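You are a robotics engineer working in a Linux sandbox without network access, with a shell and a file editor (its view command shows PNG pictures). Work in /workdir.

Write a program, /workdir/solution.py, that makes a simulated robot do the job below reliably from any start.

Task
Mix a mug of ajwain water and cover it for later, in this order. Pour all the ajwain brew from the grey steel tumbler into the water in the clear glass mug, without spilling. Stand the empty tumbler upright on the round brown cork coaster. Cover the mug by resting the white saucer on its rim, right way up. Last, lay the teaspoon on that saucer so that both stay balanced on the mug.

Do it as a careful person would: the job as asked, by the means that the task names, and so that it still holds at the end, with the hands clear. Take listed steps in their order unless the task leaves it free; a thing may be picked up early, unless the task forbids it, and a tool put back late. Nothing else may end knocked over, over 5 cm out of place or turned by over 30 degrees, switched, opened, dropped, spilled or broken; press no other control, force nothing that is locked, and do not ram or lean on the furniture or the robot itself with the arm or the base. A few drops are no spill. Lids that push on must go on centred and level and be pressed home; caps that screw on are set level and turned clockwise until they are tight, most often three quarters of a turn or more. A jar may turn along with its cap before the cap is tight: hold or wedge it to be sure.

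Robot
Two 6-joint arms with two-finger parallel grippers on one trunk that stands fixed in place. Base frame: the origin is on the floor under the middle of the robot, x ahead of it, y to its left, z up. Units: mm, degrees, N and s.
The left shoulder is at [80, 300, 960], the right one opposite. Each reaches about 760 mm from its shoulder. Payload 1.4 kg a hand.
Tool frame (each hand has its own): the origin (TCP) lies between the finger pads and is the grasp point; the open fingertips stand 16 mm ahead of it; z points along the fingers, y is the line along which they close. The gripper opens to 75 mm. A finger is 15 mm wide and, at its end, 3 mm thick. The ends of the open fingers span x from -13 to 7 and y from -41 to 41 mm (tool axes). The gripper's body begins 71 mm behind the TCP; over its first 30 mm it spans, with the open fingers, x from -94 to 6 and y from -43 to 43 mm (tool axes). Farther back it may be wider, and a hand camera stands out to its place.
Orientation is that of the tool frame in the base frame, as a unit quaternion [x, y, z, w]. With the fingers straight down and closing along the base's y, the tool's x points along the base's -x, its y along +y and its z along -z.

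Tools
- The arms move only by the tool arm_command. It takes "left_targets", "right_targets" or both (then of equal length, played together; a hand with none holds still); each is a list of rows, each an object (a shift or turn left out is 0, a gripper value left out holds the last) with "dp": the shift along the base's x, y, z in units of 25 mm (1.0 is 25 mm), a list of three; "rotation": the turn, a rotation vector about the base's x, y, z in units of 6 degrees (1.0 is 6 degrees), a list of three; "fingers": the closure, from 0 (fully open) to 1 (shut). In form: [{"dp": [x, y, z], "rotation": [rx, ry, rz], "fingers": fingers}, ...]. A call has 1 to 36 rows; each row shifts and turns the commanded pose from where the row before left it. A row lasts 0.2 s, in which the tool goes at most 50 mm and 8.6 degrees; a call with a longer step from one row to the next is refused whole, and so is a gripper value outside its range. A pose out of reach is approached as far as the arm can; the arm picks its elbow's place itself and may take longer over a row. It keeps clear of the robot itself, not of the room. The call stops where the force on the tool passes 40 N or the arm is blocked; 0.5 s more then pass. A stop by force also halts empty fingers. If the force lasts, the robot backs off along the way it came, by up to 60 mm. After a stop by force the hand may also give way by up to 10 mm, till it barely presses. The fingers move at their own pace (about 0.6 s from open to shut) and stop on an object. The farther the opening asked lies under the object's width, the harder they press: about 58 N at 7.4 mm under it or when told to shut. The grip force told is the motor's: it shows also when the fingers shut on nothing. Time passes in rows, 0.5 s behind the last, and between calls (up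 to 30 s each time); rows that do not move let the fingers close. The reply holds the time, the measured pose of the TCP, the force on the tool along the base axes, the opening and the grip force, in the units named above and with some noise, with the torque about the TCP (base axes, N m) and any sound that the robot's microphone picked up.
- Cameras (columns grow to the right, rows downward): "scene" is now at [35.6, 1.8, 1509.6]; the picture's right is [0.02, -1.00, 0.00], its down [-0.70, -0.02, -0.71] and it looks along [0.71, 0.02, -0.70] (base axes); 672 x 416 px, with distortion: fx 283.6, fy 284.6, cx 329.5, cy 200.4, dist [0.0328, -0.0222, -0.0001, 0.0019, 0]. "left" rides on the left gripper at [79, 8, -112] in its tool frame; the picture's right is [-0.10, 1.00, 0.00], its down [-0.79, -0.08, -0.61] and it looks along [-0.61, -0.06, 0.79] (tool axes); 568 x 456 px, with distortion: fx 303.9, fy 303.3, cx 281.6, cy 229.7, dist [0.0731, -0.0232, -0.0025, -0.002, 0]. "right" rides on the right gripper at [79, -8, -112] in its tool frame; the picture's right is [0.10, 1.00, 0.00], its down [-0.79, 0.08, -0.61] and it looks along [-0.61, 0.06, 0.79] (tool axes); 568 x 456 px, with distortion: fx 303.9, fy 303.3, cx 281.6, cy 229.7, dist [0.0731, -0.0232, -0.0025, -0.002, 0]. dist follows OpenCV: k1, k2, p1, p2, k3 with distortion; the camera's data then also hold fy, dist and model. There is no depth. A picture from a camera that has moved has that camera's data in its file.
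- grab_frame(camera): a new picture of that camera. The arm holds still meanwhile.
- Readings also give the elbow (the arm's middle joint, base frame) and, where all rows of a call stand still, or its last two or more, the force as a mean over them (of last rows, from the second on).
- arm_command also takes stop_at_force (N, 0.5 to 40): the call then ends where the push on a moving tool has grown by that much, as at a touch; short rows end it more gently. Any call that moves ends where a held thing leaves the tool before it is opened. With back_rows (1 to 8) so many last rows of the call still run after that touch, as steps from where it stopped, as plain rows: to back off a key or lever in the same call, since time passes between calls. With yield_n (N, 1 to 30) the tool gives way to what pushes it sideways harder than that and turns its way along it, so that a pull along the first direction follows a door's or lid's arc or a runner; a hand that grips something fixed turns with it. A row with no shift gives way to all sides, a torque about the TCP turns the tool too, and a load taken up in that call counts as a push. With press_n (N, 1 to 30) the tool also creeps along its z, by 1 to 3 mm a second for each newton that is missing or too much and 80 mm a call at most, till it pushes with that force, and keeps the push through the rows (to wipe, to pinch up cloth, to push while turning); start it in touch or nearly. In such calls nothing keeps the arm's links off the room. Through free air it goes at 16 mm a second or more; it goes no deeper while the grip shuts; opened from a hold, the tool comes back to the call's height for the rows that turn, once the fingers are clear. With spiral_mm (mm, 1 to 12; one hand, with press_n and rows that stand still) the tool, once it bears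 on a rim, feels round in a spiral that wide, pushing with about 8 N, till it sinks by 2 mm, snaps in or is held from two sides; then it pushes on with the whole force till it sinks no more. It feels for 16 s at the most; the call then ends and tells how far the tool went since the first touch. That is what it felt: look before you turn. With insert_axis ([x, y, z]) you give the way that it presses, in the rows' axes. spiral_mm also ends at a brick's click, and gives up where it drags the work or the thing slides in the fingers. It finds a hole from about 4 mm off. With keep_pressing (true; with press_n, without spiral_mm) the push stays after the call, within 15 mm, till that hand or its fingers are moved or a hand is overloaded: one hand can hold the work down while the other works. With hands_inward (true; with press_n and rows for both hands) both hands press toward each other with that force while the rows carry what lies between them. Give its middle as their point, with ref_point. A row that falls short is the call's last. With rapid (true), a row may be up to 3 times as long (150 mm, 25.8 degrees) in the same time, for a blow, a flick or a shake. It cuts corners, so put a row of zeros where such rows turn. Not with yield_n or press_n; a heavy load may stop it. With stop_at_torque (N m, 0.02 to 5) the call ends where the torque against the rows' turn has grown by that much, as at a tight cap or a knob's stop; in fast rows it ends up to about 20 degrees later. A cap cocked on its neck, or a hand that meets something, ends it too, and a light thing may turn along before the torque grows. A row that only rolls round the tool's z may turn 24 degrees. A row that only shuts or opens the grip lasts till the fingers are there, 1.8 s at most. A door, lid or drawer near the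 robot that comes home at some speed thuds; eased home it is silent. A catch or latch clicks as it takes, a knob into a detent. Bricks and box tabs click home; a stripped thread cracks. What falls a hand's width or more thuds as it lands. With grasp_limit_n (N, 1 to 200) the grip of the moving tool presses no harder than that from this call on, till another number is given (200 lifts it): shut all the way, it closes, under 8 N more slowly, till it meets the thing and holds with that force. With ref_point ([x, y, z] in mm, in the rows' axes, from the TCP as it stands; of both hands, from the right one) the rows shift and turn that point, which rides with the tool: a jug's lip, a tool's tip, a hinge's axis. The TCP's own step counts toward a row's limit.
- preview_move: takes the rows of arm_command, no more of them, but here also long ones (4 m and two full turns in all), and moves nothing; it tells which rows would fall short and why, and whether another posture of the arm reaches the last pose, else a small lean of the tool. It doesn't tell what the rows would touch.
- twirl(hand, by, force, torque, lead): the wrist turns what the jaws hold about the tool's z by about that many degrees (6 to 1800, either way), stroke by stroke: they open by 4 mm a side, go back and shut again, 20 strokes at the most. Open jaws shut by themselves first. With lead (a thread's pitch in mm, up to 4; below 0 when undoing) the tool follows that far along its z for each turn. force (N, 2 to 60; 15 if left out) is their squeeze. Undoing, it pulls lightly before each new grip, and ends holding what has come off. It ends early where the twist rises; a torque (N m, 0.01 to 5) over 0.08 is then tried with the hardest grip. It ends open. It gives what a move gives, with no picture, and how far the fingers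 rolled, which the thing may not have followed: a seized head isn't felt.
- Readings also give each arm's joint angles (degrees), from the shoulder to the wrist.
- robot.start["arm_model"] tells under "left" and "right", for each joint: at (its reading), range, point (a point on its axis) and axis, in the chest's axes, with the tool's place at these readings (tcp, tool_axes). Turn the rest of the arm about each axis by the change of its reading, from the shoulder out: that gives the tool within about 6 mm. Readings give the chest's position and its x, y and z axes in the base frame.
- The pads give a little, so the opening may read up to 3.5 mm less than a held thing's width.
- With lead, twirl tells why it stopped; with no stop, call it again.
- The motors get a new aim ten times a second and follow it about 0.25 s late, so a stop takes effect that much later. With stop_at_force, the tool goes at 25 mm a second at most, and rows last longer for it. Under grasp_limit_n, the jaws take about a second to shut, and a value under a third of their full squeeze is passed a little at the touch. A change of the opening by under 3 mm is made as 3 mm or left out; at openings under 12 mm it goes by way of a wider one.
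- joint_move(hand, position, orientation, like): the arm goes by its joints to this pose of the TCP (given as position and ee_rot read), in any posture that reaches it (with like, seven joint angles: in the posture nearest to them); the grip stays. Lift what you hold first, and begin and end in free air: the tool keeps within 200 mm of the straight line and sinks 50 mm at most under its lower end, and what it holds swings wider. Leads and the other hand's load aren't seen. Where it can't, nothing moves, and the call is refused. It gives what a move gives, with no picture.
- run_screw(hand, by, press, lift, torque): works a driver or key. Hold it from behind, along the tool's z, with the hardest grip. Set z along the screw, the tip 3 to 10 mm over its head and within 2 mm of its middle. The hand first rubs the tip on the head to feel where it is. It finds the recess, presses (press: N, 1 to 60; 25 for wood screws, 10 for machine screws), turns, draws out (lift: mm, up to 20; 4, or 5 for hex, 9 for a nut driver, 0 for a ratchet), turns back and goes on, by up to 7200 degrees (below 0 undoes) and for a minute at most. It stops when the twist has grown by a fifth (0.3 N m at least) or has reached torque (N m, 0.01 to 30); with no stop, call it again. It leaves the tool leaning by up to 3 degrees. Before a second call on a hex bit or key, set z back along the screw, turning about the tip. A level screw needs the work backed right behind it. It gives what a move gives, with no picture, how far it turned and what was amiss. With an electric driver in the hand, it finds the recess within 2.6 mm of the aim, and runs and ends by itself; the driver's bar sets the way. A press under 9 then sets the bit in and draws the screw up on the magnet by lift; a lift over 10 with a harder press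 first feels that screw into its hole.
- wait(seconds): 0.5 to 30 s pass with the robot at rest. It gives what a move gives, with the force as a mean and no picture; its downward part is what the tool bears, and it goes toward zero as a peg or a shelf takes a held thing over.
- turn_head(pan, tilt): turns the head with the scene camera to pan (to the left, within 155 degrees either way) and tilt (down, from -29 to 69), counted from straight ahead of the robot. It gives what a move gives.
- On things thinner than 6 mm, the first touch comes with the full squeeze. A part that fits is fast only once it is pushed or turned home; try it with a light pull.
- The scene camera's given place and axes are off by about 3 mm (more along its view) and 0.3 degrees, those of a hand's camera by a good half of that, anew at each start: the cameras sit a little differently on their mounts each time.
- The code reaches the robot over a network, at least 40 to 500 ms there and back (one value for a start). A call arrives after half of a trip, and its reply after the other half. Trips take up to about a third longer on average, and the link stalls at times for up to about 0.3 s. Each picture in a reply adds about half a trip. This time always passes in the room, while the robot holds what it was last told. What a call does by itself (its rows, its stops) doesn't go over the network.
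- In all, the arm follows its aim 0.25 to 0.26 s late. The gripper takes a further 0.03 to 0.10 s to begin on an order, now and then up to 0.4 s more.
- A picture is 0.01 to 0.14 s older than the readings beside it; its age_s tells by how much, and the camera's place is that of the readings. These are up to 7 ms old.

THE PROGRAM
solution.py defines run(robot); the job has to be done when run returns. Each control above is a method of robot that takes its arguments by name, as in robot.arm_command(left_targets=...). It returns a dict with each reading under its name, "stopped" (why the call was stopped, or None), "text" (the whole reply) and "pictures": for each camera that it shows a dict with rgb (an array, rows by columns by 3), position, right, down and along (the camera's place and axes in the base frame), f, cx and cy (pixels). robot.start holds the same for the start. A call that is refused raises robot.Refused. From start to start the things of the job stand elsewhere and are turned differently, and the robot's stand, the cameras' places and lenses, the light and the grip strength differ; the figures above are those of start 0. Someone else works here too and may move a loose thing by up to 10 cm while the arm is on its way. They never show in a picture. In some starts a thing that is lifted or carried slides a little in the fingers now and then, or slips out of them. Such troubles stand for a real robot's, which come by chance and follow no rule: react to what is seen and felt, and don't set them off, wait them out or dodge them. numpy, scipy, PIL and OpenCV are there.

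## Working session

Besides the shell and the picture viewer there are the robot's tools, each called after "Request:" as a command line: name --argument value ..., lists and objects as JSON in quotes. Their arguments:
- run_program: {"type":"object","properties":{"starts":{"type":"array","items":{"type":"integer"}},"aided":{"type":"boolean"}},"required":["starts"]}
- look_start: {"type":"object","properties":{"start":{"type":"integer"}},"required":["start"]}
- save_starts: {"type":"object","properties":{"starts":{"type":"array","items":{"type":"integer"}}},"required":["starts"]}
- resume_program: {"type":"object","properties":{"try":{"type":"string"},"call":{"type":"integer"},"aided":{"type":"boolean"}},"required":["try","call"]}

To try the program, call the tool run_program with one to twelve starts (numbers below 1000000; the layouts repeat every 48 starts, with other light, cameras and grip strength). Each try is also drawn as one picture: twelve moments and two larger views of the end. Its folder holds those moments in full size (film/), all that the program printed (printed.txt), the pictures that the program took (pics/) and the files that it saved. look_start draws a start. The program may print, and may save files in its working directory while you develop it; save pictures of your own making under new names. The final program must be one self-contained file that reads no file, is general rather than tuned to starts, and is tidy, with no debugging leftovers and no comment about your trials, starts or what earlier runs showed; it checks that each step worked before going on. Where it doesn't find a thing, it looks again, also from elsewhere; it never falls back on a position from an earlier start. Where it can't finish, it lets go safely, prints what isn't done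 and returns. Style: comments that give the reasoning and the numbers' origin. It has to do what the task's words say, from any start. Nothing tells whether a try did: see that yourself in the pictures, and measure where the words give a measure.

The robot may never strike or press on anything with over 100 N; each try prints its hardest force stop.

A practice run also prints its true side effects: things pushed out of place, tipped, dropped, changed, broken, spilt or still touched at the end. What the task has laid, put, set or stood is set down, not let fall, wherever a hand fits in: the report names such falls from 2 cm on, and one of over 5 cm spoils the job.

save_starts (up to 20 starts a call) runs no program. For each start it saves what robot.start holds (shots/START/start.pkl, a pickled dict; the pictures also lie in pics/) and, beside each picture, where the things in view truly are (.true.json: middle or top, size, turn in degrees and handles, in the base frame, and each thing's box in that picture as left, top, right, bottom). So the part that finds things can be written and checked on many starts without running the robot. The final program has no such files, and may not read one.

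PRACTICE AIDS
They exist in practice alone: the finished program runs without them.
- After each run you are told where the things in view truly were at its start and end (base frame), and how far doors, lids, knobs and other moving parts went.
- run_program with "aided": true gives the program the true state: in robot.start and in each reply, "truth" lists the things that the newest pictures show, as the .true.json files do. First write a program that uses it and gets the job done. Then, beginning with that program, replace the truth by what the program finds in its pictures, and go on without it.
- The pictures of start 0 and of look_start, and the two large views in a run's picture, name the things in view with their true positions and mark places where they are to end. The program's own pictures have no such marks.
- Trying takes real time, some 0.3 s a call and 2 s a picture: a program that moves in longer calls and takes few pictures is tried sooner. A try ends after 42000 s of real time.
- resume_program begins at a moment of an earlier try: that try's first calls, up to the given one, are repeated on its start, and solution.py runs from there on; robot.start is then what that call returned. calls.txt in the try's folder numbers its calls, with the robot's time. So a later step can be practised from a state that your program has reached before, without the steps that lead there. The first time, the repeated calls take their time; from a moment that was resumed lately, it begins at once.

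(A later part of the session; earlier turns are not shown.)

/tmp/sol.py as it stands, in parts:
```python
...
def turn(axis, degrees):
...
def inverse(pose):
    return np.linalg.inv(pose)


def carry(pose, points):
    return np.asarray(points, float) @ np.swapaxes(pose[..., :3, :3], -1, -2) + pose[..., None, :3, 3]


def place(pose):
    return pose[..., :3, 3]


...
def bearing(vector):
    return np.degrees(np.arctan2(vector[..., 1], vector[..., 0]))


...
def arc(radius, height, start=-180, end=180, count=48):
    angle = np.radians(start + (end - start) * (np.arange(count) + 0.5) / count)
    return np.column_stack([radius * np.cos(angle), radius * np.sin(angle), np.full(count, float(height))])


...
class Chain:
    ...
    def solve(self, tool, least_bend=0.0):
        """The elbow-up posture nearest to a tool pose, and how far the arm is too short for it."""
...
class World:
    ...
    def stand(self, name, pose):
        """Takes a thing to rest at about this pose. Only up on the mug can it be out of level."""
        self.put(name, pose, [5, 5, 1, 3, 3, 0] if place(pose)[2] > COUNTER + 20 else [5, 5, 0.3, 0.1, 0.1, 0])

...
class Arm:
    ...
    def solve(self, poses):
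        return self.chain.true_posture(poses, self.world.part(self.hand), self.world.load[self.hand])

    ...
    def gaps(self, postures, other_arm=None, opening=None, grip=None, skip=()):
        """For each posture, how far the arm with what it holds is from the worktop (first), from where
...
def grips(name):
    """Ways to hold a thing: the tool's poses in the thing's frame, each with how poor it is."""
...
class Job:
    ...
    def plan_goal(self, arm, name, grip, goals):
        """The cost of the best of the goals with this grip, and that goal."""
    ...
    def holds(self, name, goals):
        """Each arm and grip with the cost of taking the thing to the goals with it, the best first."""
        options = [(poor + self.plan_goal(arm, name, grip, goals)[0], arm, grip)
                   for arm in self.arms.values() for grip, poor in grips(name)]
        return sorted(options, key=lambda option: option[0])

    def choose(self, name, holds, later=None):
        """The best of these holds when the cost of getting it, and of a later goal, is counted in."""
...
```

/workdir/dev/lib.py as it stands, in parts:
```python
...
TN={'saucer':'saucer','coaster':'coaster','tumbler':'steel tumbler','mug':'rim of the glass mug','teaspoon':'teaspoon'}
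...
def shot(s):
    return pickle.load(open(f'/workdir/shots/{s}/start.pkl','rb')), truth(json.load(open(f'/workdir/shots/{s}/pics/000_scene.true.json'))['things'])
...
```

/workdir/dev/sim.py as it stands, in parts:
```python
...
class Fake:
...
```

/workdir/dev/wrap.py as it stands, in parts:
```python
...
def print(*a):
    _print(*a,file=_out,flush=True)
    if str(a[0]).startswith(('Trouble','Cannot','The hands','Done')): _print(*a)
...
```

```bash
cd /workdir; sed -n 331,800p src/p4.py
```

```text
                if (way := self.confirm(arm, aside)) is not None:
                    self.set_down(arm, way[-1])
        raise Trouble(f"could not get hold of the {name}")

    # ------------------------------------------------------------ handling

    def pick(self, arm, name, grip):
        """Takes a thing. Gives up, with the hand clear, if it has been moved or the grip fails."""
        world = self.world
        self.park(self.other(arm))
        arm.fingers(JAWS[name])
        self.view(arm, name, 60 if name == "teaspoon" else 45, -0.6 * bearing(grip[2, :2] * [-1, 1]))
        if not self.in_place(name, arm):
            return
        way = self.plan_pick(arm, name, grip, world.pose(name))[1]
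        if way is None:
            return
        relative = inverse(world.pose(name)) @ way
        arm.travel(way[0])
        if not self.in_place(name, arm):
            return
        approach, tool = world.pose(name) @ relative
        arm.settle(approach, 4)
        arm.line(tool)
        arm.settle(tool, 2)
        if name == "teaspoon":                       # makes sure that the fingertips are down on the worktop
            arm.line(shift(0, 0, -3) @ tool)
        arm.fingers(0, grasp_limit_n=SQUEEZE[name])
        if name == "tumbler" and LEAST_WIDTH[name] < arm.opening < LIP_WIDTH:
            arm.fingers(OPEN)                        # too shallow: from such a grip it creeps out
            arm.line(shift(*4.5 * tool[:2, 2]) @ arm.pose)
            arm.fingers(0)
        if not LEAST_WIDTH[name] < arm.opening < MOST_WIDTH[name]:
            return self.let_go(arm, name)
        world.put(name, arm.pose @ inverse(grip), IN_HAND[name], arm.hand)
        world.load[arm.hand] = self.weight[name]
        arm.line(shift(0, 0, 30) @ arm.pose)
        self.check_grip(arm)

    def check_grip(self, arm):
        """Looks how the held thing sits in the fingers now, and at whatever else is in view."""
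        picture = self.picture(arm.hand)
        self.world.fit_in_hand(picture, arm.held, IN_HAND[arm.held])
        for name in DRUMS:
            if name != arm.held:
                self.world.check(picture, name)

    def tool_for(self, arm, poses):
        """Where the tool must be for the held thing to have these poses."""
        return poses @ inverse(self.world.grip(arm.held))

    def hover(self, arm, goal):
        """Carries the held thing to the start of a goal, and looks how it has come through."""
        arm.travel(self.tool_for(arm, goal[0]), 20)
        self.check_grip(arm)

    def confirm(self, arm, goals):
        """Plans afresh with all that is known now. Gives the goal if the hand is close to its start."""
        goal = self.plan_held(arm, goals)[2]
        if goal is not None and strides(np.stack([arm.pose, self.tool_for(arm, goal[0])]))[0] < 45:
            arm.line(self.tool_for(arm, goal[0]))
            return goal

    def bring(self, name, goals, base, later=None):
        """Carries a thing to the start of one of the goals at another thing. Gives the arm and that goal."""
        for _ in range(TRIES):
            arm, goal = self.fetch(name, goals, later)
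            self.hover(arm, goal)
            if self.in_place(base, arm) and (goal := self.confirm(arm, goals)) is not None:
                return arm, goal
        raise Trouble(f"the {name} or the {base} keeps shifting")

    def let_go(self, arm, name):
        arm.fingers(JAWS[name])
        arm.line(arm.pose @ WITHDRAW[name])

    def set_down(self, arm, pose):
        """Lowers the held thing until it rests, lets go and withdraws."""
        name, tool = arm.held, self.tool_for(arm, pose)
        arm.line(shift(0, 0, 8) @ tool)
        arm.settle(shift(0, 0, 8) @ tool, 3.5)
        arm.line(shift(0, 0, -2) @ tool, 4)
        if name == "tumbler":
            self.bottom_out(arm, tool)
        self.world.release(name)
        arm.follow(arm.posture, 4)                   # the arm stops bearing the weight
        self.let_go(arm, name)

    def bottom_out(self, arm, tool):
        """Makes sure that the tumbler is down. Let go from higher up, it would hang in the open fingers
        by its lip. If it is not, the hand camera is likely on the worktop: the next try keeps that higher."""
        for _ in range(2):
            if place(arm.pose)[2] > place(tool)[2] + 4:
                arm.line(shift(0, 0, -2) @ tool, 4)
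        if place(arm.pose)[2] > place(tool)[2] + 8:
            arm.headroom += 4
            arm.line(shift(0, 0, 25) @ tool)
            raise Trouble("the tumbler does not come down")

    def clear_hands(self):
        """After a slip or a stop: empty hands open, back out the way they point, and park."""
        for arm in self.arms.values():
            if not arm.held and place(arm.pose)[0] > 280:
                arm.fingers(max(arm.opening, JAWS["teaspoon"]))
                arm.line(shift(0, 0, 15) @ arm.pose @ shift(0, 0, -55))
        self.park()

    def give_up(self):
        """Stands whatever is still held on a free spot of the worktop, and takes the hands away."""
        for arm in self.arms.values():
            if arm.held:
                goal = self.plan_held(arm, self.aside(arm.held))[2]
                if goal is None:
                    raise Trouble(f"no free spot for the {arm.held}, which the {arm.hand} hand still holds")
                self.hover(arm, goal)
                self.set_down(arm, goal[-1])
        self.clear_hands()

    # ------------------------------------------------------------ the steps

    def pour(self):
        """Tips the tumbler out over the mug, following it in the fingers as it goes."""
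        world = self.world
        if not world.holder["tumbler"]:
            self.search("tumbler")
        arm, goal = self.bring("tumbler", self.over_mug, "mug", self.on_coaster)
        plain_water = self.plain_water.setdefault(arm.hand, world.water_colour(self.picture(arm.hand)))

        def move(poses, pace):
            arm.follow(arm.solve(self.tool_for(arm, poses))[0], pace)

        try:
            move(goal[:6], 14)
            for stretch in (goal[6:8], goal[8:11], goal[11:], goal[-1:]):
                self.check_grip(arm)
                world.load[arm.hand] = np.interp(lean(stretch[-1]), [60, 95], [self.weight["tumbler"], EMPTY_TUMBLER])
                move(stretch, 5)
            self.robot.wait(seconds=3)               # the last of it drains
            self.weight["tumbler"] = EMPTY_TUMBLER
            self.pours += lean(world.pose("tumbler")) > 97
        finally:
            if arm.held:                             # back the same way, so that drips still land in the mug
                move(goal[lean(goal) < lean(world.pose("tumbler")) + 1][::-1], 12)
        self.check_grip(arm)
        # The brew tints the water. A tumbler that has been upended over the mug twice is empty anyway.
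        tint = length(world.water_colour(self.picture(arm.hand)) - plain_water)
        if self.pours < (2 if tint < 0.04 else 1):
            raise Trouble("the brew has not been seen to go into the mug")

    def rests_on(self, name, base):
        """Looks where a thing is, with the hands out of the way. Tells whether it sits well on its base."""
        world = self.world
        if name == "teaspoon" and length(world.offset(name, base)) < CENTRED[name]:
            self.search(base)
            if world.dark_share(self.picture("scene")) > 0.02:       # it covers a twentieth of the dish
                return True
        self.search(name)
        return length(world.offset(name, base)) < CENTRED[name] and name != "teaspoon"

    def put_on(self, name, goals, base):
        if self.world.holder[name] or not self.rests_on(name, base):
            arm, goal = self.bring(name, goals, base)
            self.set_down(arm, goal[-1])
            if not self.rests_on(name, base):
                raise Trouble(f"the {name} does not sit well on the {base}")

    def stand_tumbler(self):
        """Stands it on the coaster. Where its foot would overhang, the fingertips push it farther on:
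        they need not get round it for that, and so reach some 30 mm farther."""
        world = self.world
        self.put_on("tumbler", self.on_coaster, "coaster")
        offset = world.offset("tumbler", "coaster")
        if length(offset) < 17:                      # the foot's radius is 24 mm less than the coaster's
            return
        swing, height, pitch, push = grid(np.arange(-30, 31, 6), [30, 40, 50, 60], np.arange(12, 31, 2), [10, 15, 20, 25])
        start = at(world.pose("tumbler")) @ turn("z", bearing(-offset))
        tips = turn("z", swing) @ shift(-26.5, 0, height) @ aim(0, pitch) @ shift(0, 0, -16)
        ways = np.stack([start @ shift(-20) @ tips, start @ shift(push) @ tips], 1)
        cost = np.abs(swing) / 3 + height / 3 + 3 * np.abs(length(offset) - push)
        (cost, index), arm = min(((arm.best(ways, cost, room=15, opening=30, skip=["tumbler", "coaster"]), arm)
                                  for arm in self.arms.values()), key=lambda option: option[0][0])
        if cost < 200:
            arm.fingers(30)                          # a fork that keeps the round wall in its middle
            arm.travel(ways[index, 0], 20)
            arm.settle(ways[index, 0], 3)
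            arm.line(ways[index, 1], 4)
            arm.line(ways[index, 0])
            world.stand("tumbler", start @ shift(push[index]))
            self.put_on("tumbler", self.on_coaster, "coaster")

    def insist(self, step):
        """Carries out a step; after trouble it clears the hands and starts that step afresh."""
        for attempt in range(ATTEMPTS):
            try:
                if attempt:
                    self.clear_hands()
                return step()
            except Trouble as trouble:
                print(f"Trouble: {trouble}.")
        raise Trouble(f"{ATTEMPTS} attempts have failed")


def run(robot):
    job = Job(robot)
    placing = [("stand the tumbler on the coaster", job.stand_tumbler),
               ("cover the mug with the saucer", lambda: job.put_on("saucer", job.on_mug, "mug")),
               ("lay the teaspoon on the saucer", lambda: job.put_on("teaspoon", job.on_saucer, "saucer"))]
    steps = [("find the things", job.survey), ("pour the brew into the mug", job.pour)]
    steps += 2 * placing                             # the second round checks that it all still holds
    try:
        while steps:
            job.insist(steps[0][1])
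            steps.pop(0)
        print("Done.")
    except (Trouble, robot.Refused) as trouble:
        print(f"Cannot go on: {trouble}. Not done, or not checked at the end:", "; ".join(dict(steps)))
        try:
            job.give_up()
        except (Trouble, robot.Refused) as trouble:
            print(f"The hands are not clear: {trouble}.")
```

```bash
cd /workdir/dev; cat mk.sh; echo ----; cat ed.py; echo ----; cat simall.sh; echo ----; cat sim.py; echo ----; cat wrap.py; echo ----; cat wrap2.py
```

```text
cd /workdir; cat src/p1.py src/p2.py src/p3.py src/p4.py dev/wrap.py dev/wrap2.py > solution.py; python -c "import ast;ast.parse(open('solution.py').read())"
----
def sub(f,a,b):
    f='/workdir/src/p%d.py'%f; s=open(f).read(); assert s.count(a)==1,(f,a,s.count(a)); open(f,'w').write(s.replace(a,b))
def cut(f,a,b,new):
    f='/workdir/src/p%d.py'%f; s=open(f).read(); assert s.count(a)==1,(f,a,s.count(a)); i=s.index(a); j=s.index(b,i) if b else len(s); open(f,'w').write(s[:i]+new+s[j:])
----
cd /workdir/dev; export OMP_NUM_THREADS=1; python sim.py "$1[0::2]" > /tmp/a.txt & sleep 2; python sim.py "$1[1::2]" > /tmp/b.txt; wait; cat /tmp/a.txt /tmp/b.txt | sort -n | cut -c1-250
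----
"""offline: perfect arms, no pictures; exercises the planning on the saved layouts"""
import lib; from lib import *
import traceback
class Fake:
    class Refused(Exception): pass
    def __init__(s,start): s.start=start; s.cmd={h:read_pose(start,h) for h in SIDES}; s.w={h:75. for h in SIDES}; s.rows=0; s.calls=0; s.want=None; s.handle=None; s.near=(99,None)
    def rep(s):
        r={'stopped':None}
        for h in SIDES: r[h+'_position']=place(s.cmd[h]); r[h+'_ee_rot']=Rotation.from_matrix(s.cmd[h][:3,:3]).as_quat(); r[h+'_grip_width']=s.w[h]; r[h+'_joint angles']=0
        return r
    def arm_command(s,left_targets=None,right_targets=None,**k):
        h='left' if left_targets else 'right'; rows=left_targets or right_targets; assert len(rows)<=36,len(rows); s.calls+=1; s.rows+=len(rows)
        for row in rows:
            dp=25*np.array(row.get('dp',[0,0,0])); ro=6*np.array(row.get('rotation',[0,0,0])); assert length(dp)<50 and length(ro)<8.6,(dp,ro)
            p=place(s.cmd[h])+dp; s.cmd[h]=nudge(np.r_[0,0,0,ro])@s.cmd[h]; s.cmd[h][:3,3]=p
            if s.handle is not None and length((place(s.cmd[h])-s.handle[0])[:2])<260:
                pts=carry(s.cmd[h],(mesh(6,4,6)@blocks(s.w[h],SIDES[h])).reshape(-1,3)); g=length(pts[:,None]-s.handle).min()-5
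                if g<s.near[0]: s.near=(g,s.want)
            if 'fingers' in row: s.w[h]=75*(1-row['fingers']) or {'tumbler':64.5,'saucer':3,'teaspoon':6}[s.want]
        return s.rep()
    def wait(s,**k): return s.rep()
    def joint_move(s,**k): return s.rep()
    def turn_head(s,**k): return s.rep()
lib.ATTEMPTS=1
Arm.STICTION=Arm.STICTION*0; Arm.SOFTNESS=Arm.SOFTNESS*0
_sd=Job.set_down; _pick=Job.pick; _hover=Job.hover
def go(seed,move=None):
    d,T=shot(seed); f=Fake(d); out=[]
    if move: move(T)
    m=[t for t in json.load(open(f'/workdir/shots/{seed}/pics/000_scene.true.json'))['things'] if t['name']=='glass mug'][0]
    f.handle=carry(T['mug']@turn('z',m['yaw']),[[r,0,z] for r,z in ((45,75),(55,75),(62,68),(64,58),(64,48),(62,38),(55,30),(45,26))])
    def look(self,camera,sought=(),anywhere=False):
        for name in sought:
            if name not in self.world.anchor: self.world.stand(name,T[name])
        return {n:True for n in DRUMS}
    Job.look=look; Job.check_grip=lambda *a:None; Job.picture=lambda *a:None; World.water_colour=lambda *a:np.full(2,np.nan); World.dark_share=lambda *a:1
    def pick(self,arm,name,grip):
        f.want=name; g=np.argmin([abs(g-grip).sum() for g,_ in grips(name)]); out.append('%s:%s%d'%(name[:3],arm.hand[0].upper(),g)); return _pick(self,arm,name,grip)
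    Job.pick=pick
    lib.print=lambda *a: out.append('%.0f%s'%(a[2],'r' if a[4] else '')) if a[0]=='fetch' else a[0]=='tint' or out.append(' '.join(map(str,a)))
    def sd(self,arm,pose):
        n=arm.held; b={'tumbler':'coaster','saucer':'mug','teaspoon':'saucer'}[n]; q,sl=arm.solve(self.tool_for(arm,pose)); off=length((place(pose)-place(self.world.pose(b)))[:2])
        if n!='saucer': out.append('[off %.0f lean %.0f sl %.0f gap %.0f]'%(off,lean(pose),sl,arm.gaps(q[None],opening=JAWS[n],skip=[b,'mug'][:1+(n=='teaspoon')])[0,2:].min()))
        return _sd(self,arm,pose)
    Job.set_down=sd; World.dark_share=lambda w,p:float(place(w.pose('teaspoon'))[2]>950)
    t=time.time()
    try: run(f)
    except Exception as e: out.append('FAIL '+repr(e)+' @'+'>'.join(fr.name for fr in traceback.extract_tb(e.__traceback__)[2:]))
    print(seed,'%.0fs'%(time.time()-t),f.rows//5,' '.join(out),'HANDLE %.0f %s'%f.near if f.near[0]<15 else '',flush=True)
if __name__=='__main__':
    for s in eval(sys.argv[1]): go(s)
----


# ---- development wrapper
import pickle as _pk, traceback as _tb
np.set_printoptions(precision=1, suppress=True, linewidth=200)
_TN={'saucer':'saucer','coaster':'coaster','tumbler':'steel tumbler','mug':'rim of the glass mug','teaspoon':'teaspoon'}
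class _Proxy:
    def __init__(s, r): s.r=r; s.start=r.start; s.Refused=r.Refused; s.log=[]; s.truth=r.start.get('truth',[]); s.clock=0
    def __getattr__(s, k):
        def f(**kw):
            try: rep=getattr(s.r,k)(**kw)
            except s.r.Refused as e:
                s.log.append((k,kw,('refused',str(e)))); print('REFUSED',k,e); raise
            small={a:b for a,b in rep.items() if a!='pictures'}
            small['pictures']={c:{a:b for a,b in p.items() if a!='rgb'} for c,p in rep.get('pictures',{}).items()}
            s.log.append((k,kw,small)); s.clock=rep.get('clock',s.clock)
            if rep.get('truth'): s.truth=rep['truth']
            extra=[l for l in rep['text'].split('\n') if l.split(':')[0] not in rep and l.strip() and l!='taken']
            if rep['stopped'] or extra: print('   [%d] %s stopped=%s %s'%(len(s.log),k,rep['stopped'],' / '.join(extra)[:300]))
            return rep
        return f
def tr(robot,name):
    for t in robot.truth:
        if t['name']==_TN[name]: return 'true %s tilt %s yaw %s'%(np.array(t.get('centre') or t.get('top')).astype(int),t.get('tilt'),t.get('yaw'))+str({k:v for k,v in t.items() if k not in('name','centre','top','size','yaw','tilt','foot_top_z','box','handles')} or '')
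    return name+' not in truth'
_run=run
_out=open('dev.txt','w'); _print=print
def print(*a):
    _print(*a,file=_out,flush=True)
    if str(a[0]).startswith(('Trouble','Cannot','The hands','Done')): _print(*a)
def run(robot):
    p=_Proxy(robot)
    try: _run(p)
    except Exception: print(_tb.format_exc()); _print(_tb.format_exc()[-200:])
    _pk.dump((robot.start,p.log),open('log.pkl','wb'))
----
def _note(arm, what, name=None, tool=None):
    job=_J[0]; r=job.robot; w=job.world; name=name or arm.held or _J[1]
    if r.truth: r.grab_frame(camera=arm.hand)
    e=''
    if tool is not None:
        e=step_of(arm.pose@inverse(tool)); e[:3]=place(arm.pose)-place(tool); e='err %s'%e
    est=''
    if name in w.anchor: P=w.pose(name); est='%s %.0f'%(place(P@shift(0,0,HEIGHT[name]/2)),lean(P))+(' yaw %.0f'%bearing(P[:3,0]) if name=='teaspoon' else '')
    print('%4d #%d %-7s %s %s w %.1f | est %s | %s'%(r.clock,len(r.log),what,arm.hand[0],e,arm.opening,est,tr(r,name) if r.truth and name else ''))
_J=[None,None]
def _wrap(cls,name,after=None,before=None):
    f=getattr(cls,name)
    def g(self,*a,**k):
        if before: before(self,*a,**k)
        out=f(self,*a,**k)
        if after: after(self,*a,**k)
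        return out
    setattr(cls,name,g)
_wrap(Job,'__init__',lambda s,r: _J.__setitem__(0,s))
def _pk0(s,arm,name,grip):
    _J[1]=name; print('PICK',name,arm.hand,np.argmin([abs(g-grip).sum() for g,_ in grips(name)]))
_wrap(Job,'pick',before=_pk0)
_wrap(Arm,'fingers',lambda s,o,**k: (o==0 or s.world.anchor and _J[1] and length(place(s.pose)-place(s.world.pose(_J[1])))<110) and _note(s,'jaws%d'%o))
_wrap(Arm,'line',lambda s,p,*a: _J[1] and _note(s,'line',None,p))
_wrap(Arm,'settle',lambda s,p,w=0: w<4 and _note(s,'settle',None,p))
_wrap(Job,'set_down',before=lambda s,arm,p: print('SET',arm.held,place(p),'lean %.0f'%lean(p),'pitch %.0f'%(lean(s.tool_for(arm,p))-90)))
_look=Job.look
def _look2(self,camera,sought=(),anywhere=False):
    w=self.world; q={}; chk=w.check; fnd=w.find
    def check(p,n):
        r=chk(p,n)
        if r is not None and n not in q: q[n]='%s%s%s'%(n[:3],'+' if r else '-','%.2f'%r if 0<r<.75 else '')
        return r
    def find(p,n,a=False):
        q.setdefault(n,''); b=n in w.anchor and place(w.pose(n)); r=fnd(p,n,a); q[n]+=' find-%s%s'%(n[:3],('=%s'%(place(w.pose(n))-b)[:2] if b is not False else '!') if r else '?'); return r
    w.check=check; w.find=find
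    try: out=_look(self,camera,sought,anywhere)
    finally: del w.check, w.find
    o='     #%d %-5s %s'%(len(self.robot.log),camera,' '.join(q.values()))
    for n in w.anchor:
        if w.holder[n]==camera and out[n]: o+=' d%s'%w.part(n)
    last=self.__dict__.setdefault('_t',{})
    for t in self.robot.truth:
        n=[n for n in _TN if _TN[n]==t['name']]
        if not n: continue
        c=np.array(t.get('centre') or t['top'])
        if n[0] in last and length(c-last[n[0]])>2 and not w.holder.get(n[0]): o+=' MOVED %s %s'%(n[0],c-last[n[0]])
        last[n[0]]=c
        if w.holder.get(n[0]): del last[n[0]]
    print(o); return out
Job.look=_look2
_ds=World.dark_share
def _ds2(w,p):
    v=_ds(w,p); print('dark %.3f'%v); return v
World.dark_share=_ds2
_dev=World.develop; _snap={}
def _develop(w,camera,data):
    _snap[len(_J[0].robot.log)]=(camera,copy.deepcopy({k:getattr(w,k) for k in ('state','cov','posture','opening','load','anchor','holder')})); return _dev(w,camera,data)
World.develop=_develop
_run2=run
def run(robot):
    _run2(robot); _pk.dump(_snap,open('snap.pkl','wb'))
_cg=Job.check_grip
def _cg2(self,arm):
    w=self.world; n=arm.held; b=w.grip(n); _cg(self,arm); d=step_of(w.grip(n)@inverse(b)); o=''
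    if n=='tumbler':
        g=inverse(w.grip(n)); tip=carry(g,[[0,0,16]])[0]; dirn=g[:2,2]/length(g[:2,2]); o='d%.0f h%.0f p%.0f'%(tip[:2]@dirn,tip[2],lean(g)-90)
    if n!='teaspoon': print('     #%d grip  %s w%.1f %s %s lean %.0f'%(len(self.robot.log),n[:3],arm.opening,'LOST' if not d.round(6).any() else d.round(),o,lean(w.pose(n))))
Job.check_grip=_cg2
_wc=World.water_colour
def _wc2(w,p):
    v=_wc(w,p); print('water %.2f %.2f'%tuple(v)); return v
World.water_colour=_wc2
# ---- fault injection (dev only)
_FAULT=None
if _FAULT=='saucer':
    _sd0=Job.set_down
    def _sd1(self,arm,pose,done=[]):
        if arm.held=='saucer' and not done: done.append(1); pose=shift(8,6,0)@pose
        return _sd0(self,arm,pose)
    Job.set_down=_sd1
```

```bash
cd /workdir/dev; cat c34.py; echo ----; cat c35.py; echo ----; cat c33.py; echo ---; cat c24.py; echo ---; cat pic.py; ls ../runs | tail -50
```

```text
from lib import *
def gp(pts,r,top):
    out=np.hypot(pts[...,0],pts[...,1])-r; up=pts[...,2]-top
    return (np.hypot(np.maximum(out,0),np.maximum(up,0))+np.minimum(np.maximum(out,up),0)).min(-1)
G=[g for g,_ in grips('tumbler')][:2]+[shift(1,0,55)@aim(0,0)]
wall=np.vstack([arc(np.interp(z,[0,88,93],[26.5,33.6,38]),z,count=72) for z in range(0,94,3)])
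print(TILTS)
for gi,g in enumerate(G):
  for spin in (50,65,78):
    P=pouring(np.array(16.))@turn('z',spin)
    pts=carry(P@g,(mesh(8,4,8)@blocks(66,1)).reshape(-1,3))
    print(gi,spin,'rim',gp(pts,39,90).round().astype(int)[3:],'ring',gp(pts,70,78).round().astype(int)[3:])
print('wall',gp(carry(P,wall),39,90).round()[3:],'hull',gp(carry(P,hull('tumbler')),39,90).round()[3:],gp(carry(P,hull('tumbler')),70,78).round()[3:])
----
from lib import *
import sim
for run in sys.argv[1:]:
    run=glob.glob('/workdir/runs/'+run)[0]
    sn=pickle.load(open(run+'/snap.pkl','rb')); s,log=pickle.load(open(run+'/log.pkl','rb')); job=Job(sim.Fake(s)); w=job.world; ks=sorted(sn)
    tl=[]
    for n in ks:
        w.__dict__.update(copy.deepcopy(sn[n][1]))
        if w.holder.get('tumbler') and lean(w.pose('tumbler'))>38: tl.append(n)
    n0=ks[ks.index(tl[0])-1]; w.__dict__.update(copy.deepcopy(sn[n0][1])); arm=job.arms[w.holder['tumbler']]
    c,_,goal=job.plan_held(arm,job.over_mug); o=''
    lipz=lambda P: carry(P,arc(37,93,count=90))[:,2].min()-1000
    for n,i in zip(tl,(5,7,10,13)):
        w.__dict__.update(copy.deepcopy(sn[n][1])); P=w.pose('tumbler'); q=arm.solve(job.tool_for(arm,goal[i]))[0]
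        o+=' | %.0f->%.0f %s'%(lipz(goal[i]),lipz(P),(arm.posture-q).round(1)[1:5])
    print(os.path.basename(run),'%.0f'%c,o)
----
from lib import *
out=[]
for run in sorted(glob.glob('/workdir/runs/0[1-9]*')):
    if len(sys.argv)>1 and not any(a in run for a in sys.argv[1:]): continue
    if not os.path.exists(run+'/snap.pkl') or os.path.basename(run)<'014': continue
    sn=pickle.load(open(run+'/snap.pkl','rb')); s,log=pickle.load(open(run+'/log.pkl','rb')); w=World(s); ks=sorted(sn); g={}; mug=None
    for n,n2 in zip(ks,ks[1:]):
        T={t['name']:t for t in log[n-1][2].get('truth',[])}
        if TN['mug'] in T: mug=np.array(T[TN['mug']]['top'])
        w.__dict__.update(sn[n2][1]); w.posture=sn[n][1]['posture']; w.load=sn[n][1]['load']; h=w.holder.get('tumbler')
        if h and lean(w.pose('tumbler'))>55:
            P=w.pose('tumbler'); lip=carry(P,arc(37,93,count=360)); lip=lip[lip[:,2].argmin()]
            if TN['tumbler'] in T: lip=lip-place(P@shift(0,0,46.5))+np.array(T[TN['tumbler']]['centre'])-mug
            else: lip=lip-place(w.pose('mug'))-[0,0,90]
            g.setdefault(int(np.digitize(lean(P),[70,95])),turn('z',-bearing(P[:3,2]))[:3,:3]@lip)
    if len(g)==3: out.append((os.path.basename(run)[:3]+'_'+run.split('start')[-1],np.array([g[k] for k in range(3)])))
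f=lambda o: '%-8s'%o[0]+' '.join(str(v.round().astype(int)) for v in o[1])
A=np.array([o[1] for o in out]); print('mean',A.mean(0).round(),'sd',A.std(0).round(1))
throw=lambda o: max(v[0]+5.5*np.sqrt(max(v[2],0)) for v in o[1][:2])
print('farthest');[print(f(o),round(throw(o))) for o in sorted(out,key=throw)[::-1][:7]]
print('shortest');[print(f(o)) for o in sorted(out,key=lambda o:o[1][:,0].min())[:6]]
print('lowest');[print(f(o)) for o in sorted(out,key=lambda o:o[1][:,2].min())[:3]]
---
from lib import *
for run in sorted(glob.glob('/workdir/runs/01[4-9]*')+glob.glob('/workdir/runs/0[2-9]*')):
    if len(sys.argv)>1 and not any(a in run for a in sys.argv[1:]): continue
    if not os.path.exists(run+'/log.pkl') or '018' in run: continue
    s,log=pickle.load(open(run+'/log.pkl','rb')); T={}
    for k,kw,r in log:
        if isinstance(r,dict):
            for t in r.get('truth',[]): T[t['name']]=t
    if not T: continue
    c=lambda n: np.array(T[TN[n]].get('centre') or T[TN[n]]['top'])
    L=open(run+'/dev.txt').read().split('\n')
    print(os.path.basename(run),'tum %.0f tilt %s'%(length((c('tumbler')-c('coaster'))[:2]),T[TN['tumbler']]['tilt']),'sau %.0f'%length((c('saucer')-c('mug'))[:2]),'tea %.0f'%length((c('teaspoon')-c('saucer'))[:2]),' '.join(l[5:8]+l.split()[2][0]+l.split()[3] for l in L if l.startswith('PICK')),'t=%d'%max(r.get('clock',0) for k,_,r in log if isinstance(r,dict)))
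---
"""pic.py run ncols scale idx...: pictures by their number in the dev log"""
import sys,glob,pickle,os,subprocess
run=glob.glob('/workdir/runs/'+sys.argv[1]+'*')[0]; s,log=pickle.load(open(run+'/log.pkl','rb'))
files=sorted((f for f in glob.glob(run+'/pics/*.png') if not os.path.basename(f).startswith('000')),key=lambda f:int(os.path.basename(f).split('_')[0]))
m={i+1:files.pop(0) for i,(k,kw,r) in enumerate(log) if k=='grab_frame' and files}
import cv2,numpy as np
n,sc=int(sys.argv[2]),float(sys.argv[3]); ims=[]
for a in sys.argv[4:]:
    im=cv2.imread(m[int(a)]); im=(255*(im/255)**.75).astype(np.uint8)
    if not m[int(a)].endswith('scene.png'): im=im[::-1,::-1].copy()
    im=cv2.resize(im,None,fx=sc,fy=sc,interpolation=cv2.INTER_CUBIC if sc>1 else cv2.INTER_AREA); cv2.putText(im,'#'+a,(5,18),0,.55,(0,255,255),1); ims.append(im)
h=max(i.shape[0] for i in ims);w=max(i.shape[1] for i in ims)
ims=[cv2.copyMakeBorder(i,0,h-i.shape[0],0,w-i.shape[1],0) for i in ims]
while len(ims)%n: ims.append(np.zeros_like(ims[0]))
cv2.imwrite('/workdir/dev/t.png',np.vstack([np.hstack(ims[i:i+n]) for i in range(0,len(ims),n)]))
019_start19
019_start22
019_start24
019_start30
019_start40
019_start46
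020_start22
020_start24
020_start25
020_start30
020_start34
020_start40
021_start1
021_start2
021_start3
021_start30
021_start34
021_start40
022_start10
022_start11
022_start18
022_start32
022_start37
022_start45
022_start5
022_start6
022_start7
022_start9
023_start108
023_start11
023_start111
023_start112
023_start113
023_start116
023_start117
023_start119
023_start122
023_start123
023_start124
024_start116
025_start116
026_start116
027_start116
028_start116
029_start116
030_start116
031_start116
032_start116
033_start116
034_start116
```

```bash
cd /workdir/dev; cat lib.py; python c34.py; python c33.py 02[0-3]
```

```text
import sys,pickle,time,json,glob,os
src=''.join(open(f'/workdir/src/p{i}.py').read() for i in (1,2,3,4) if os.path.exists(f'/workdir/src/p{i}.py'))
open('/tmp/sol.py','w').write(src)
exec(compile(src,'/tmp/sol.py','exec'))
np.set_printoptions(precision=2,suppress=True,linewidth=200)
TN={'saucer':'saucer','coaster':'coaster','tumbler':'steel tumbler','mug':'rim of the glass mug','teaspoon':'teaspoon'}
def truth(lst):
    T={t['name']:t for t in lst}; o={}
    for n,k in TN.items():
        if k in T:
            c=T[k].get('centre') or T[k]['top']; z=T[k]['foot_top_z'][0] if 'foot_top_z' in T[k] else c[2]-90
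            o[n]=shift(c[0],c[1],z)@turn('z',T[k]['yaw'] if n=='teaspoon' else 0)
    return o
def shot(s):
    return pickle.load(open(f'/workdir/shots/{s}/start.pkl','rb')), truth(json.load(open(f'/workdir/shots/{s}/pics/000_scene.true.json'))['things'])
def draw(w,pic,names=None,z=1):
    im=np.clip(255*(pic.rgb[...,::-1]/255)**.7,0,255).astype(np.uint8); im[pic.free<.5]//=2; im[...,0][pic.free<.5]+=30
    im=cv2.resize(im,None,fx=z,fy=z,interpolation=cv2.INTER_CUBIC)
    for n in names or w.anchor:
        if n=='teaspoon': pts=np.vstack([spoon_handle(0),spoon_bowl(24,16)]); px=pic.pixels(carry(inverse(w.eye(pic))@w.pose(n),pts))
        else: pts,px,_,_=w.project(pic,n,looks(n,place(inverse(w.pose(n))@w.eye(pic))),w.state)
        v=w.visible(pic,n,carry(w.pose(n),pts))
        for p,k in zip(px,v):
            if abs(p).max()<2000: cv2.circle(im,tuple(int(round((a+.5)*z-.5)) for a in p),1,(0,255,0) if k else (0,0,255),-1)
    return im
def mosaic(ims,n,out='/workdir/dev/t.png'):
    h=max(i.shape[0] for i in ims);w=max(i.shape[1] for i in ims)
    ims=[cv2.copyMakeBorder(i,0,h-i.shape[0],0,w-i.shape[1],0) for i in ims]
    while len(ims)%n: ims.append(np.zeros_like(ims[0]))
    cv2.imwrite(out,np.vstack([np.hstack(ims[i:i+n]) for i in range(0,len(ims),n)]))
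def load(run):
    """start and calls of a run, with pictures put back"""
    if not os.path.isdir(run): run=glob.glob('/workdir/runs/'+run+'*')[0]
    s,log=pickle.load(open(run+'/log.pkl','rb')); files=sorted(f for f in glob.glob(run+'/pics/*.png') if not os.path.basename(f).startswith('000'))
    for k,kw,r in log:
        if k=='grab_frame':
            f=files.pop(0); assert f.endswith(kw['camera']+'.png'),f
            r['pictures'][kw['camera']]['rgb']=cv2.imread(f)[...,::-1]; r['file']=os.path.basename(f)[:-4]
    return s,log
def frames(run,names=('saucer','coaster','tumbler','mug')):
    """runs the filter over a run's pictures, things starting from the truth; yields before each picture's fits"""
    s,log=load(run); w=World(s); T=truth(s['truth']); T.update(truth(next(r for k,_,r in log if k=='grab_frame')['truth']))
    for n in T: w.put(n,T[n],[1,1,.3,.1,.1,0])
    for k,kw,r in log:
        if k=='grab_frame':
            pic=w.develop(kw['camera'],r['pictures'][kw['camera']]); yield w,pic,r
            for n in names: w.fit(pic,n)
        elif isinstance(r,dict): w.read(r)
def rectify(w,pic,pose,half=60,lo=-15,hi=110,z=5):
    """view of the vertical plane through a thing, facing the eye"""
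    e=place(inverse(pose)@w.eye(pic)); F=pose@turn('z',bearing(-e))
    y,h=np.meshgrid(np.arange(half,-half,-1/z),np.arange(hi,lo,-1/z)); X=np.stack([0*y,y,h],-1)
    uv=pic.pixels(carry(inverse(w.eye(pic))@F,X.reshape(-1,3))).reshape(y.shape+(2,))
    return np.clip(255*(sample(pic.rgb,uv)[...,::-1]/255)**.6,0,255).astype(np.uint8),length(e[:2]),e[2]
[  0.  13.  25.  35.  45.  53.  60.  68.  75.  83.  90.  98. 106.]
0 50 rim [36 29 23 21 21 20 23 26 28 27] ring [10 10 10 10 14 17 24 31 28 20]
0 65 rim [28 20 14 13 12 11 14 17 15 12] ring [ 6  7  5  7 11 14 21 23 14  6]
0 78 rim [22 16 10  8  7  6  9  6  2 -1] ring [ 5  5  4  5  9 13 20 13  5 -3]
1 50 rim [34 26 21 19 19 18 22 25 28 29] ring [13 14 13 14 17 20 26 32 33 24]
1 65 rim [27 20 14 13 12 11 14 17 17 16] ring [ 8 10 10 10 13 16 23 27 18  9]
1 78 rim [23 17 11  9  8  7 11  9  6  3] ring [ 6  8  8  8 11 14 22 15  5 -2]
2 50 rim [24 17 11  9  8  8 12 16 20 24] ring [10 15 13 12 13 15 21 26 31 35]
2 65 rim [22 15  9  7  6  6 10 14 18 22] ring [10 14 12 11 12 14 20 25 30 31]
2 78 rim [22 16 10  8  7  6 10 13 13 13] ring [10 14 12 10 12 13 19 23 18 14]
wall [29. 23. 17. 15. 14. 14. 15. 15. 15. 15.] hull [24. 17. 11. 10.  9.  9. 13. 15. 15. 15.] [ 5. 10.  9.  9. 11. 13. 21. 27. 27. 27.]
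mean nan sd nan
farthest
shortest
lowest/workdir/dev/c33.py:18: RuntimeWarning: Mean of empty slice.
  A=np.array([o[1] for o in out]); print('mean',A.mean(0).round(),'sd',A.std(0).round(1))
numpy/_core/_methods.py:144: RuntimeWarning: invalid value encountered in scalar divide
  ret = ret.dtype.type(ret / rcount)
numpy/_core/_methods.py:222: RuntimeWarning: Degrees of freedom <= 0 for slice
  ret = _var(a, axis=axis, dtype=dtype, out=out, ddof=ddof,
numpy/_core/_methods.py:180: RuntimeWarning: invalid value encountered in divide
  arrmean = um.true_divide(arrmean, div, out=arrmean,
numpy/_core/_methods.py:214: RuntimeWarning: invalid value encountered in scalar divide
  ret = ret.dtype.type(ret / rcount)
```

```bash
cd /workdir/dev; python c33.py 019_ 020_ 021_ 022_ 023_; cat > c36.py <<'EOF'
"""which pour the planner picks for every layout, with the best grip; gaps"""
from lib import *
import sim
for seed in eval(sys.argv[1]):
    d,T=shot(seed); job=Job(sim.Fake(d)); w=job.world
    for n in T: w.stand(n,T[n])
    cost,arm,grip=job.choose('tumbler',job.holds('tumbler',job.over_mug),job.on_coaster)
    if arm is None: cost,arm,grip=job.holds('tumbler',job.over_mug)[0]; tag='relay'
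    else: tag=''
    c,goal=job.plan_goal(arm,'tumbler',grip,job.over_mug)
    mug=place(T['mug'])
    lip=np.array([(lambda p:p[p[:,2].argmin()])(carry(P,arc(37,93,count=180)))-mug-[0,0,90] for P in goal[[7,10]]])
    lip=[turn('z',-bearing(P[:3,2]))[:3,:3]@l for P,l in zip(goal[[7,10]],lip)]
    q,sl=arm.solve(goal@grip); g=arm.gaps(q,opening=66,grip=('tumbler',inverse(grip)))
    gi=np.argmin([abs(g_-grip).sum() for g_,_ in grips('tumbler')])
    print(seed,arm.hand[0],gi,'%.0f %.0f'%(cost,c),np.round(lip).astype(int).tolist(),'top %.0f ring %.0f things %.0f slack %.0f'%(g[:,0].min(),g[:,1].min(),g[:,2:].min(),sl.min()),tag,flush=True)
EOF
export OMP_NUM_THREADS=1; (python c36.py "range(0,48,2)" > /tmp/a.txt &) ; sleep 2; python c36.py "range(1,48,2)" > /tmp/b.txt; sleep 8; cat /tmp/a.txt /tmp/b.txt | sort -n
```

```text
mean [[-17.   0.  34.]
 [-12.  -1.  27.]
 [-12.  -0.  25.]] sd [[1.5 3.1 6.3]
 [1.4 4.8 5. ]
 [1.7 4.9 6.5]]
farthest
019_22  [-13   0  41] [ -9 -10  38] [ -8 -17  34] 25
023_116 [-19   0  52] [-12   0  42] [-13   1  42] 23
021_2   [-19   1  40] [-11  -2  32] [-13   0  24] 20
022_11  [-17  -3  35] [-13  -4  35] [-13  -1  20] 20
021_3   [-19  -1  38] [-14  -2  37] [-15   0  40] 20
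022_10  [-17   0  40] [-12   0  33] [-12   0  35] 19
019_24  [-19  -5  45] [-13   4  34] [-13  -4  40] 19
shortest
021_1   [-20   3  33] [-9  5 23] [-13   1  20]
019_24  [-19  -5  45] [-13   4  34] [-13  -4  40]
019_46  [-19   3  35] [-12   4  29] [-13   0  22]
023_116 [-19   0  52] [-12   0  42] [-13   1  42]
022_6   [-19  -5  33] [-16  -3  23] [-16  -5  21]
021_2   [-19   1  40] [-11  -2  32] [-13   0  24]
lowest
023_11  [-16   0  38] [-13  -1  29] [-13  -1  15]
021_30  [-15  -3  36] [-11  -2  16] [-11   0  23]
023_111 [-18   2  31] [-12   4  23] [-14   3  16]
0 r 0 66 16 [[-17, 0, 34], [-12, 0, 26]] top 43 ring 13 things 18 slack 15 
1 r 0 31 14 [[-17, 0, 34], [-12, 0, 26]] top 43 ring 13 things 18 slack 18 
2 l 0 16 16 [[-17, 0, 34], [-12, 0, 26]] top 43 ring 13 things 18 slack 21 
3 l 0 28 27 [[-17, -1, 48], [-12, -1, 40]] top 57 ring 17 things 17 slack 10 
4 l 0 30 29 [[-17, -1, 34], [-12, -1, 26]] top 43 ring 7 things 8 slack 11 
5 l 0 14 14 [[-17, 0, 34], [-12, 0, 26]] top 43 ring 13 things 18 slack 19 
6 r 0 73 16 [[-17, 0, 34], [-12, 0, 26]] top 43 ring 13 things 18 slack 12 
7 r 0 24 20 [[-17, 0, 34], [-12, 0, 26]] top 43 ring 13 things 18 slack 9 
8 l 0 14 14 [[-17, 0, 34], [-12, 0, 26]] top 43 ring 13 things 18 slack 18 
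9 l 0 29 28 [[-17, -1, 48], [-12, -1, 40]] top 57 ring 17 things 17 slack 9 
10 l 0 21 21 [[-17, 4, 34], [-12, 4, 26]] top 43 ring 15 things 18 slack 11 
11 l 0 18 15 [[-17, 0, 34], [-12, 0, 26]] top 43 ring 13 things 18 slack 24 
12 l 0 22 15 [[-17, 0, 34], [-12, 0, 26]] top 43 ring 13 things 18 slack 24 
13 r 1 89 35 [[-18, -5, 34], [-13, -5, 26]] top 43 ring 6 things 13 slack 11 
14 r 0 74 24 [[-17, -4, 34], [-12, -4, 26]] top 43 ring 15 things 18 slack 9 
15 l 0 14 14 [[-17, 0, 34], [-12, 0, 26]] top 43 ring 13 things 18 slack 19 
16 l 0 16 16 [[-17, 0, 34], [-12, 0, 26]] top 43 ring 13 things 18 slack 20 
17 l 0 15 14 [[-17, 0, 34], [-12, 0, 26]] top 43 ring 13 things 18 slack 19 
18 l 0 57 57 [[-17, 7, 34], [-12, 7, 26]] top 43 ring 7 things 10 slack 5 
19 l 1 126 96 [[-17, 11, 48], [-12, 11, 40]] top 57 ring 13 things 17 slack 4 
20 l 0 32 32 [[-17, -1, 34], [-12, -1, 26]] top 43 ring 7 things 8 slack 9 
21 l 0 15 14 [[-17, 0, 34], [-12, 0, 26]] top 43 ring 13 things 18 slack 19 
22 r 2 200 109 [[-17, -13, 34], [-12, -13, 26]] top 43 ring 4 things 13 slack 3 
23 l 0 33 33 [[-18, 3, 34], [-13, 3, 26]] top 43 ring 7 things 8 slack 10 
24 r 2 198 108 [[-17, -13, 34], [-12, -13, 26]] top 43 ring 4 things 13 slack 3 relay
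25 r 0 66 14 [[-17, 0, 34], [-12, 0, 26]] top 43 ring 13 things 18 slack 17 
26 l 0 27 27 [[-17, -1, 48], [-12, -1, 40]] top 57 ring 17 things 17 slack 11 
27 l 0 16 16 [[-17, 0, 34], [-12, 0, 26]] top 43 ring 13 things 18 slack 13 
28 l 0 18 16 [[-17, 0, 34], [-12, 0, 26]] top 43 ring 13 things 18 slack 18 
29 l 0 15 15 [[-17, 0, 34], [-12, 0, 26]] top 43 ring 13 things 18 slack 12 
30 l 0 65 15 [[-17, 0, 34], [-12, 0, 26]] top 43 ring 13 things 18 slack 11 
31 r 0 70 16 [[-17, 0, 34], [-12, 0, 26]] top 43 ring 13 things 18 slack 21 
32 l 0 65 64 [[-17, 7, 34], [-12, 7, 26]] top 43 ring 7 things 10 slack 2 
33 l 0 72 72 [[-17, 7, 48], [-12, 7, 40]] top 57 ring 15 things 11 slack 7 
34 l 0 64 14 [[-17, 0, 34], [-12, 0, 26]] top 43 ring 13 things 18 slack 19 
35 l 0 36 36 [[-17, 3, 34], [-12, 3, 26]] top 43 ring 7 things 8 slack 9 
37 l 0 64 17 [[-17, 0, 34], [-12, 0, 26]] top 43 ring 13 things 18 slack 14 
39 l 0 14 14 [[-17, 0, 34], [-12, 0, 26]] top 43 ring 13 things 18 slack 19 
41 l 0 22 22 [[-17, 4, 34], [-12, 4, 26]] top 43 ring 15 things 18 slack 10 
43 l 0 18 14 [[-17, 0, 34], [-12, 0, 26]] top 43 ring 13 things 18 slack 17 
45 l 0 44 14 [[-17, 0, 34], [-12, 0, 26]] top 43 ring 13 things 18 slack 19 
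47 r 0 116 66 [[-17, -9, 34], [-12, -9, 26]] top 43 ring 7 things 10 slack 1 
```

```bash
cd /workdir/runs; for r in 019_* 020_* 021_* 022_* 023_*; do awk -v r=$r '/^PICK/{n=$2;g=$4} /jaws0/{ if(n=="teaspoon") {for(i=1;i<=NF;i++) if($i=="w") printf "%s:g%s=%s ", r,g,$(i+1)} }' $r/dev.txt; done | sed 's/_start/_/g' | fold -w 200; echo; for r in 021_* 022_* 023_*; do awk -v r=$r '/^PICK/{n=$2;g=$4} /jaws0/{ if(n=="saucer") {for(i=1;i<=NF;i++) if($i=="w") printf "%s ",$(i+1)} }' $r/dev.txt; done; echo; grep -n "grip \|SET\|PICK\|Trouble" 023_start116/dev.txt | head -40
```

```text
019_19:g6=6.0 019_22:g6=6.2 019_22:g0=7.3 019_30:g21=4.5 019_40:g21=4.3 019_46:g13=5.0 020_22:g6=6.5 020_22:g0=7.0 020_24:g0=7.5 020_25:g6=6.3 020_30:g15=5.2 020_34:g12=5.2 020_40:g21=4.3 021_1:g21=5.
3 021_2:g12=4.8 021_3:g6=5.7 021_30:g21=4.3 021_34:g12=4.9 021_40:g21=4.3 022_10:g15=4.6 022_18:g21=4.6 022_32:g21=4.4 022_37:g15=5.5 022_45:g21=4.5 022_6:g15=5.0 022_7:g6=6.1 022_9:g12=5.0 023_108:g1
5=4.6 023_11:g12=4.4 023_111:g15=5.7 023_112:g6=6.4 023_113:g21=4.3 023_116:g15=5.7 023_117:g6=6.0 023_119:g6=1.8 023_122:g21=4.8 023_123:g12=4.9 023_124:g0=0.9 023_124:g0=1.4 
1.6 1.2 1.6 1.6 1.6 1.0 1.8 1.6 1.6 1.4 1.4 1.4 1.5 1.8 1.5 1.5 1.1 1.4 0.7 1.7 1.6 1.9 1.3 1.4 2.1 1.8 1.8 1.5 1.0 1.5 
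14:PICK tumbler left 0
23:     #48 grip  tum w65.3 LOST d7 h32 p28 lean 0
25:     #50 grip  tum w65.3 [14.  0. -9. -0. 27.  0.] d18 h53 p1 lean 27
29:     #54 grip  tum w65.3 [ 0.  0. -0. -0.  0.  0.] d18 h54 p0 lean 0
35:     #64 grip  tum w65.3 [-0. -0. -0.  0. -0. -0.] d18 h54 p1 lean 45
36:     #66 grip  tum w65.3 [ 1. -0.  1.  0. -0. -0.] d17 h55 p1 lean 60
37:     #68 grip  tum w65.0 [-0.  0.  0. -0.  0.  0.] d17 h55 p0 lean 83
38:     #70 grip  tum w65.0 [-0.  0. -0. -0.  0.  0.] d17 h55 p0 lean 106
39:     #76 grip  tum w65.0 [-0.  0.  0. -0.  0.  0.] d17 h55 p0 lean 0
43:     #79 grip  tum w65.0 [-0.  0.  0. -0.  0.  0.] d17 h55 p0 lean 12
47:SET tumbler [624.4 167.4 933. ] lean 12 pitch 12
54:Trouble: the tumbler does not sit well on the coaster.
57:PICK tumbler left 0
66:     #113 grip  tum w65.3 [-3.  0. -3. -0.  0.  1.] d8 h28 p28 lean 1
68:     #115 grip  tum w65.3 [-0. -0. -0.  0. -0.  0.] d8 h28 p28 lean 0
72:SET tumbler [623.5 167.3 915.8] lean 0 pitch 28
81:PICK saucer right 1
87:PICK saucer right 1
96:     #157 grip  sau w2.1 [ 0. -1. -1. -5.  1. -0.]  lean 5
98:     #159 grip  sau w2.1 [-0. -1.  0. -0.  0. -0.]  lean 1
102:SET saucer [598.4 -95.5 999.2] lean 0 pitch 22
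111:PICK teaspoon right 15
125:SET teaspoon [ 600.2  -94.9 1019.8] lean 4 pitch 35
```

```bash
cd /workdir/dev; python - <<'EOF'
from lib import *
P={n:[] for n in TN}
for s in range(48):
    d,T=shot(s)
    for n in T: P[n].append(place(T[n])[:2])
for n in P:
    a=np.array(P[n]); print(n,len(a),a.min(0),a.max(0))
EOF
```

```text
saucer 48 [ 505. -387.] [721. -94.]
coaster 48 [ 551. -112.] [816. 289.]
tumbler 48 [374. -77.] [642. 425.]
mug 48 [ 461. -191.] [748. 133.]
teaspoon 48 [ 372. -356.] [555. 104.]
```

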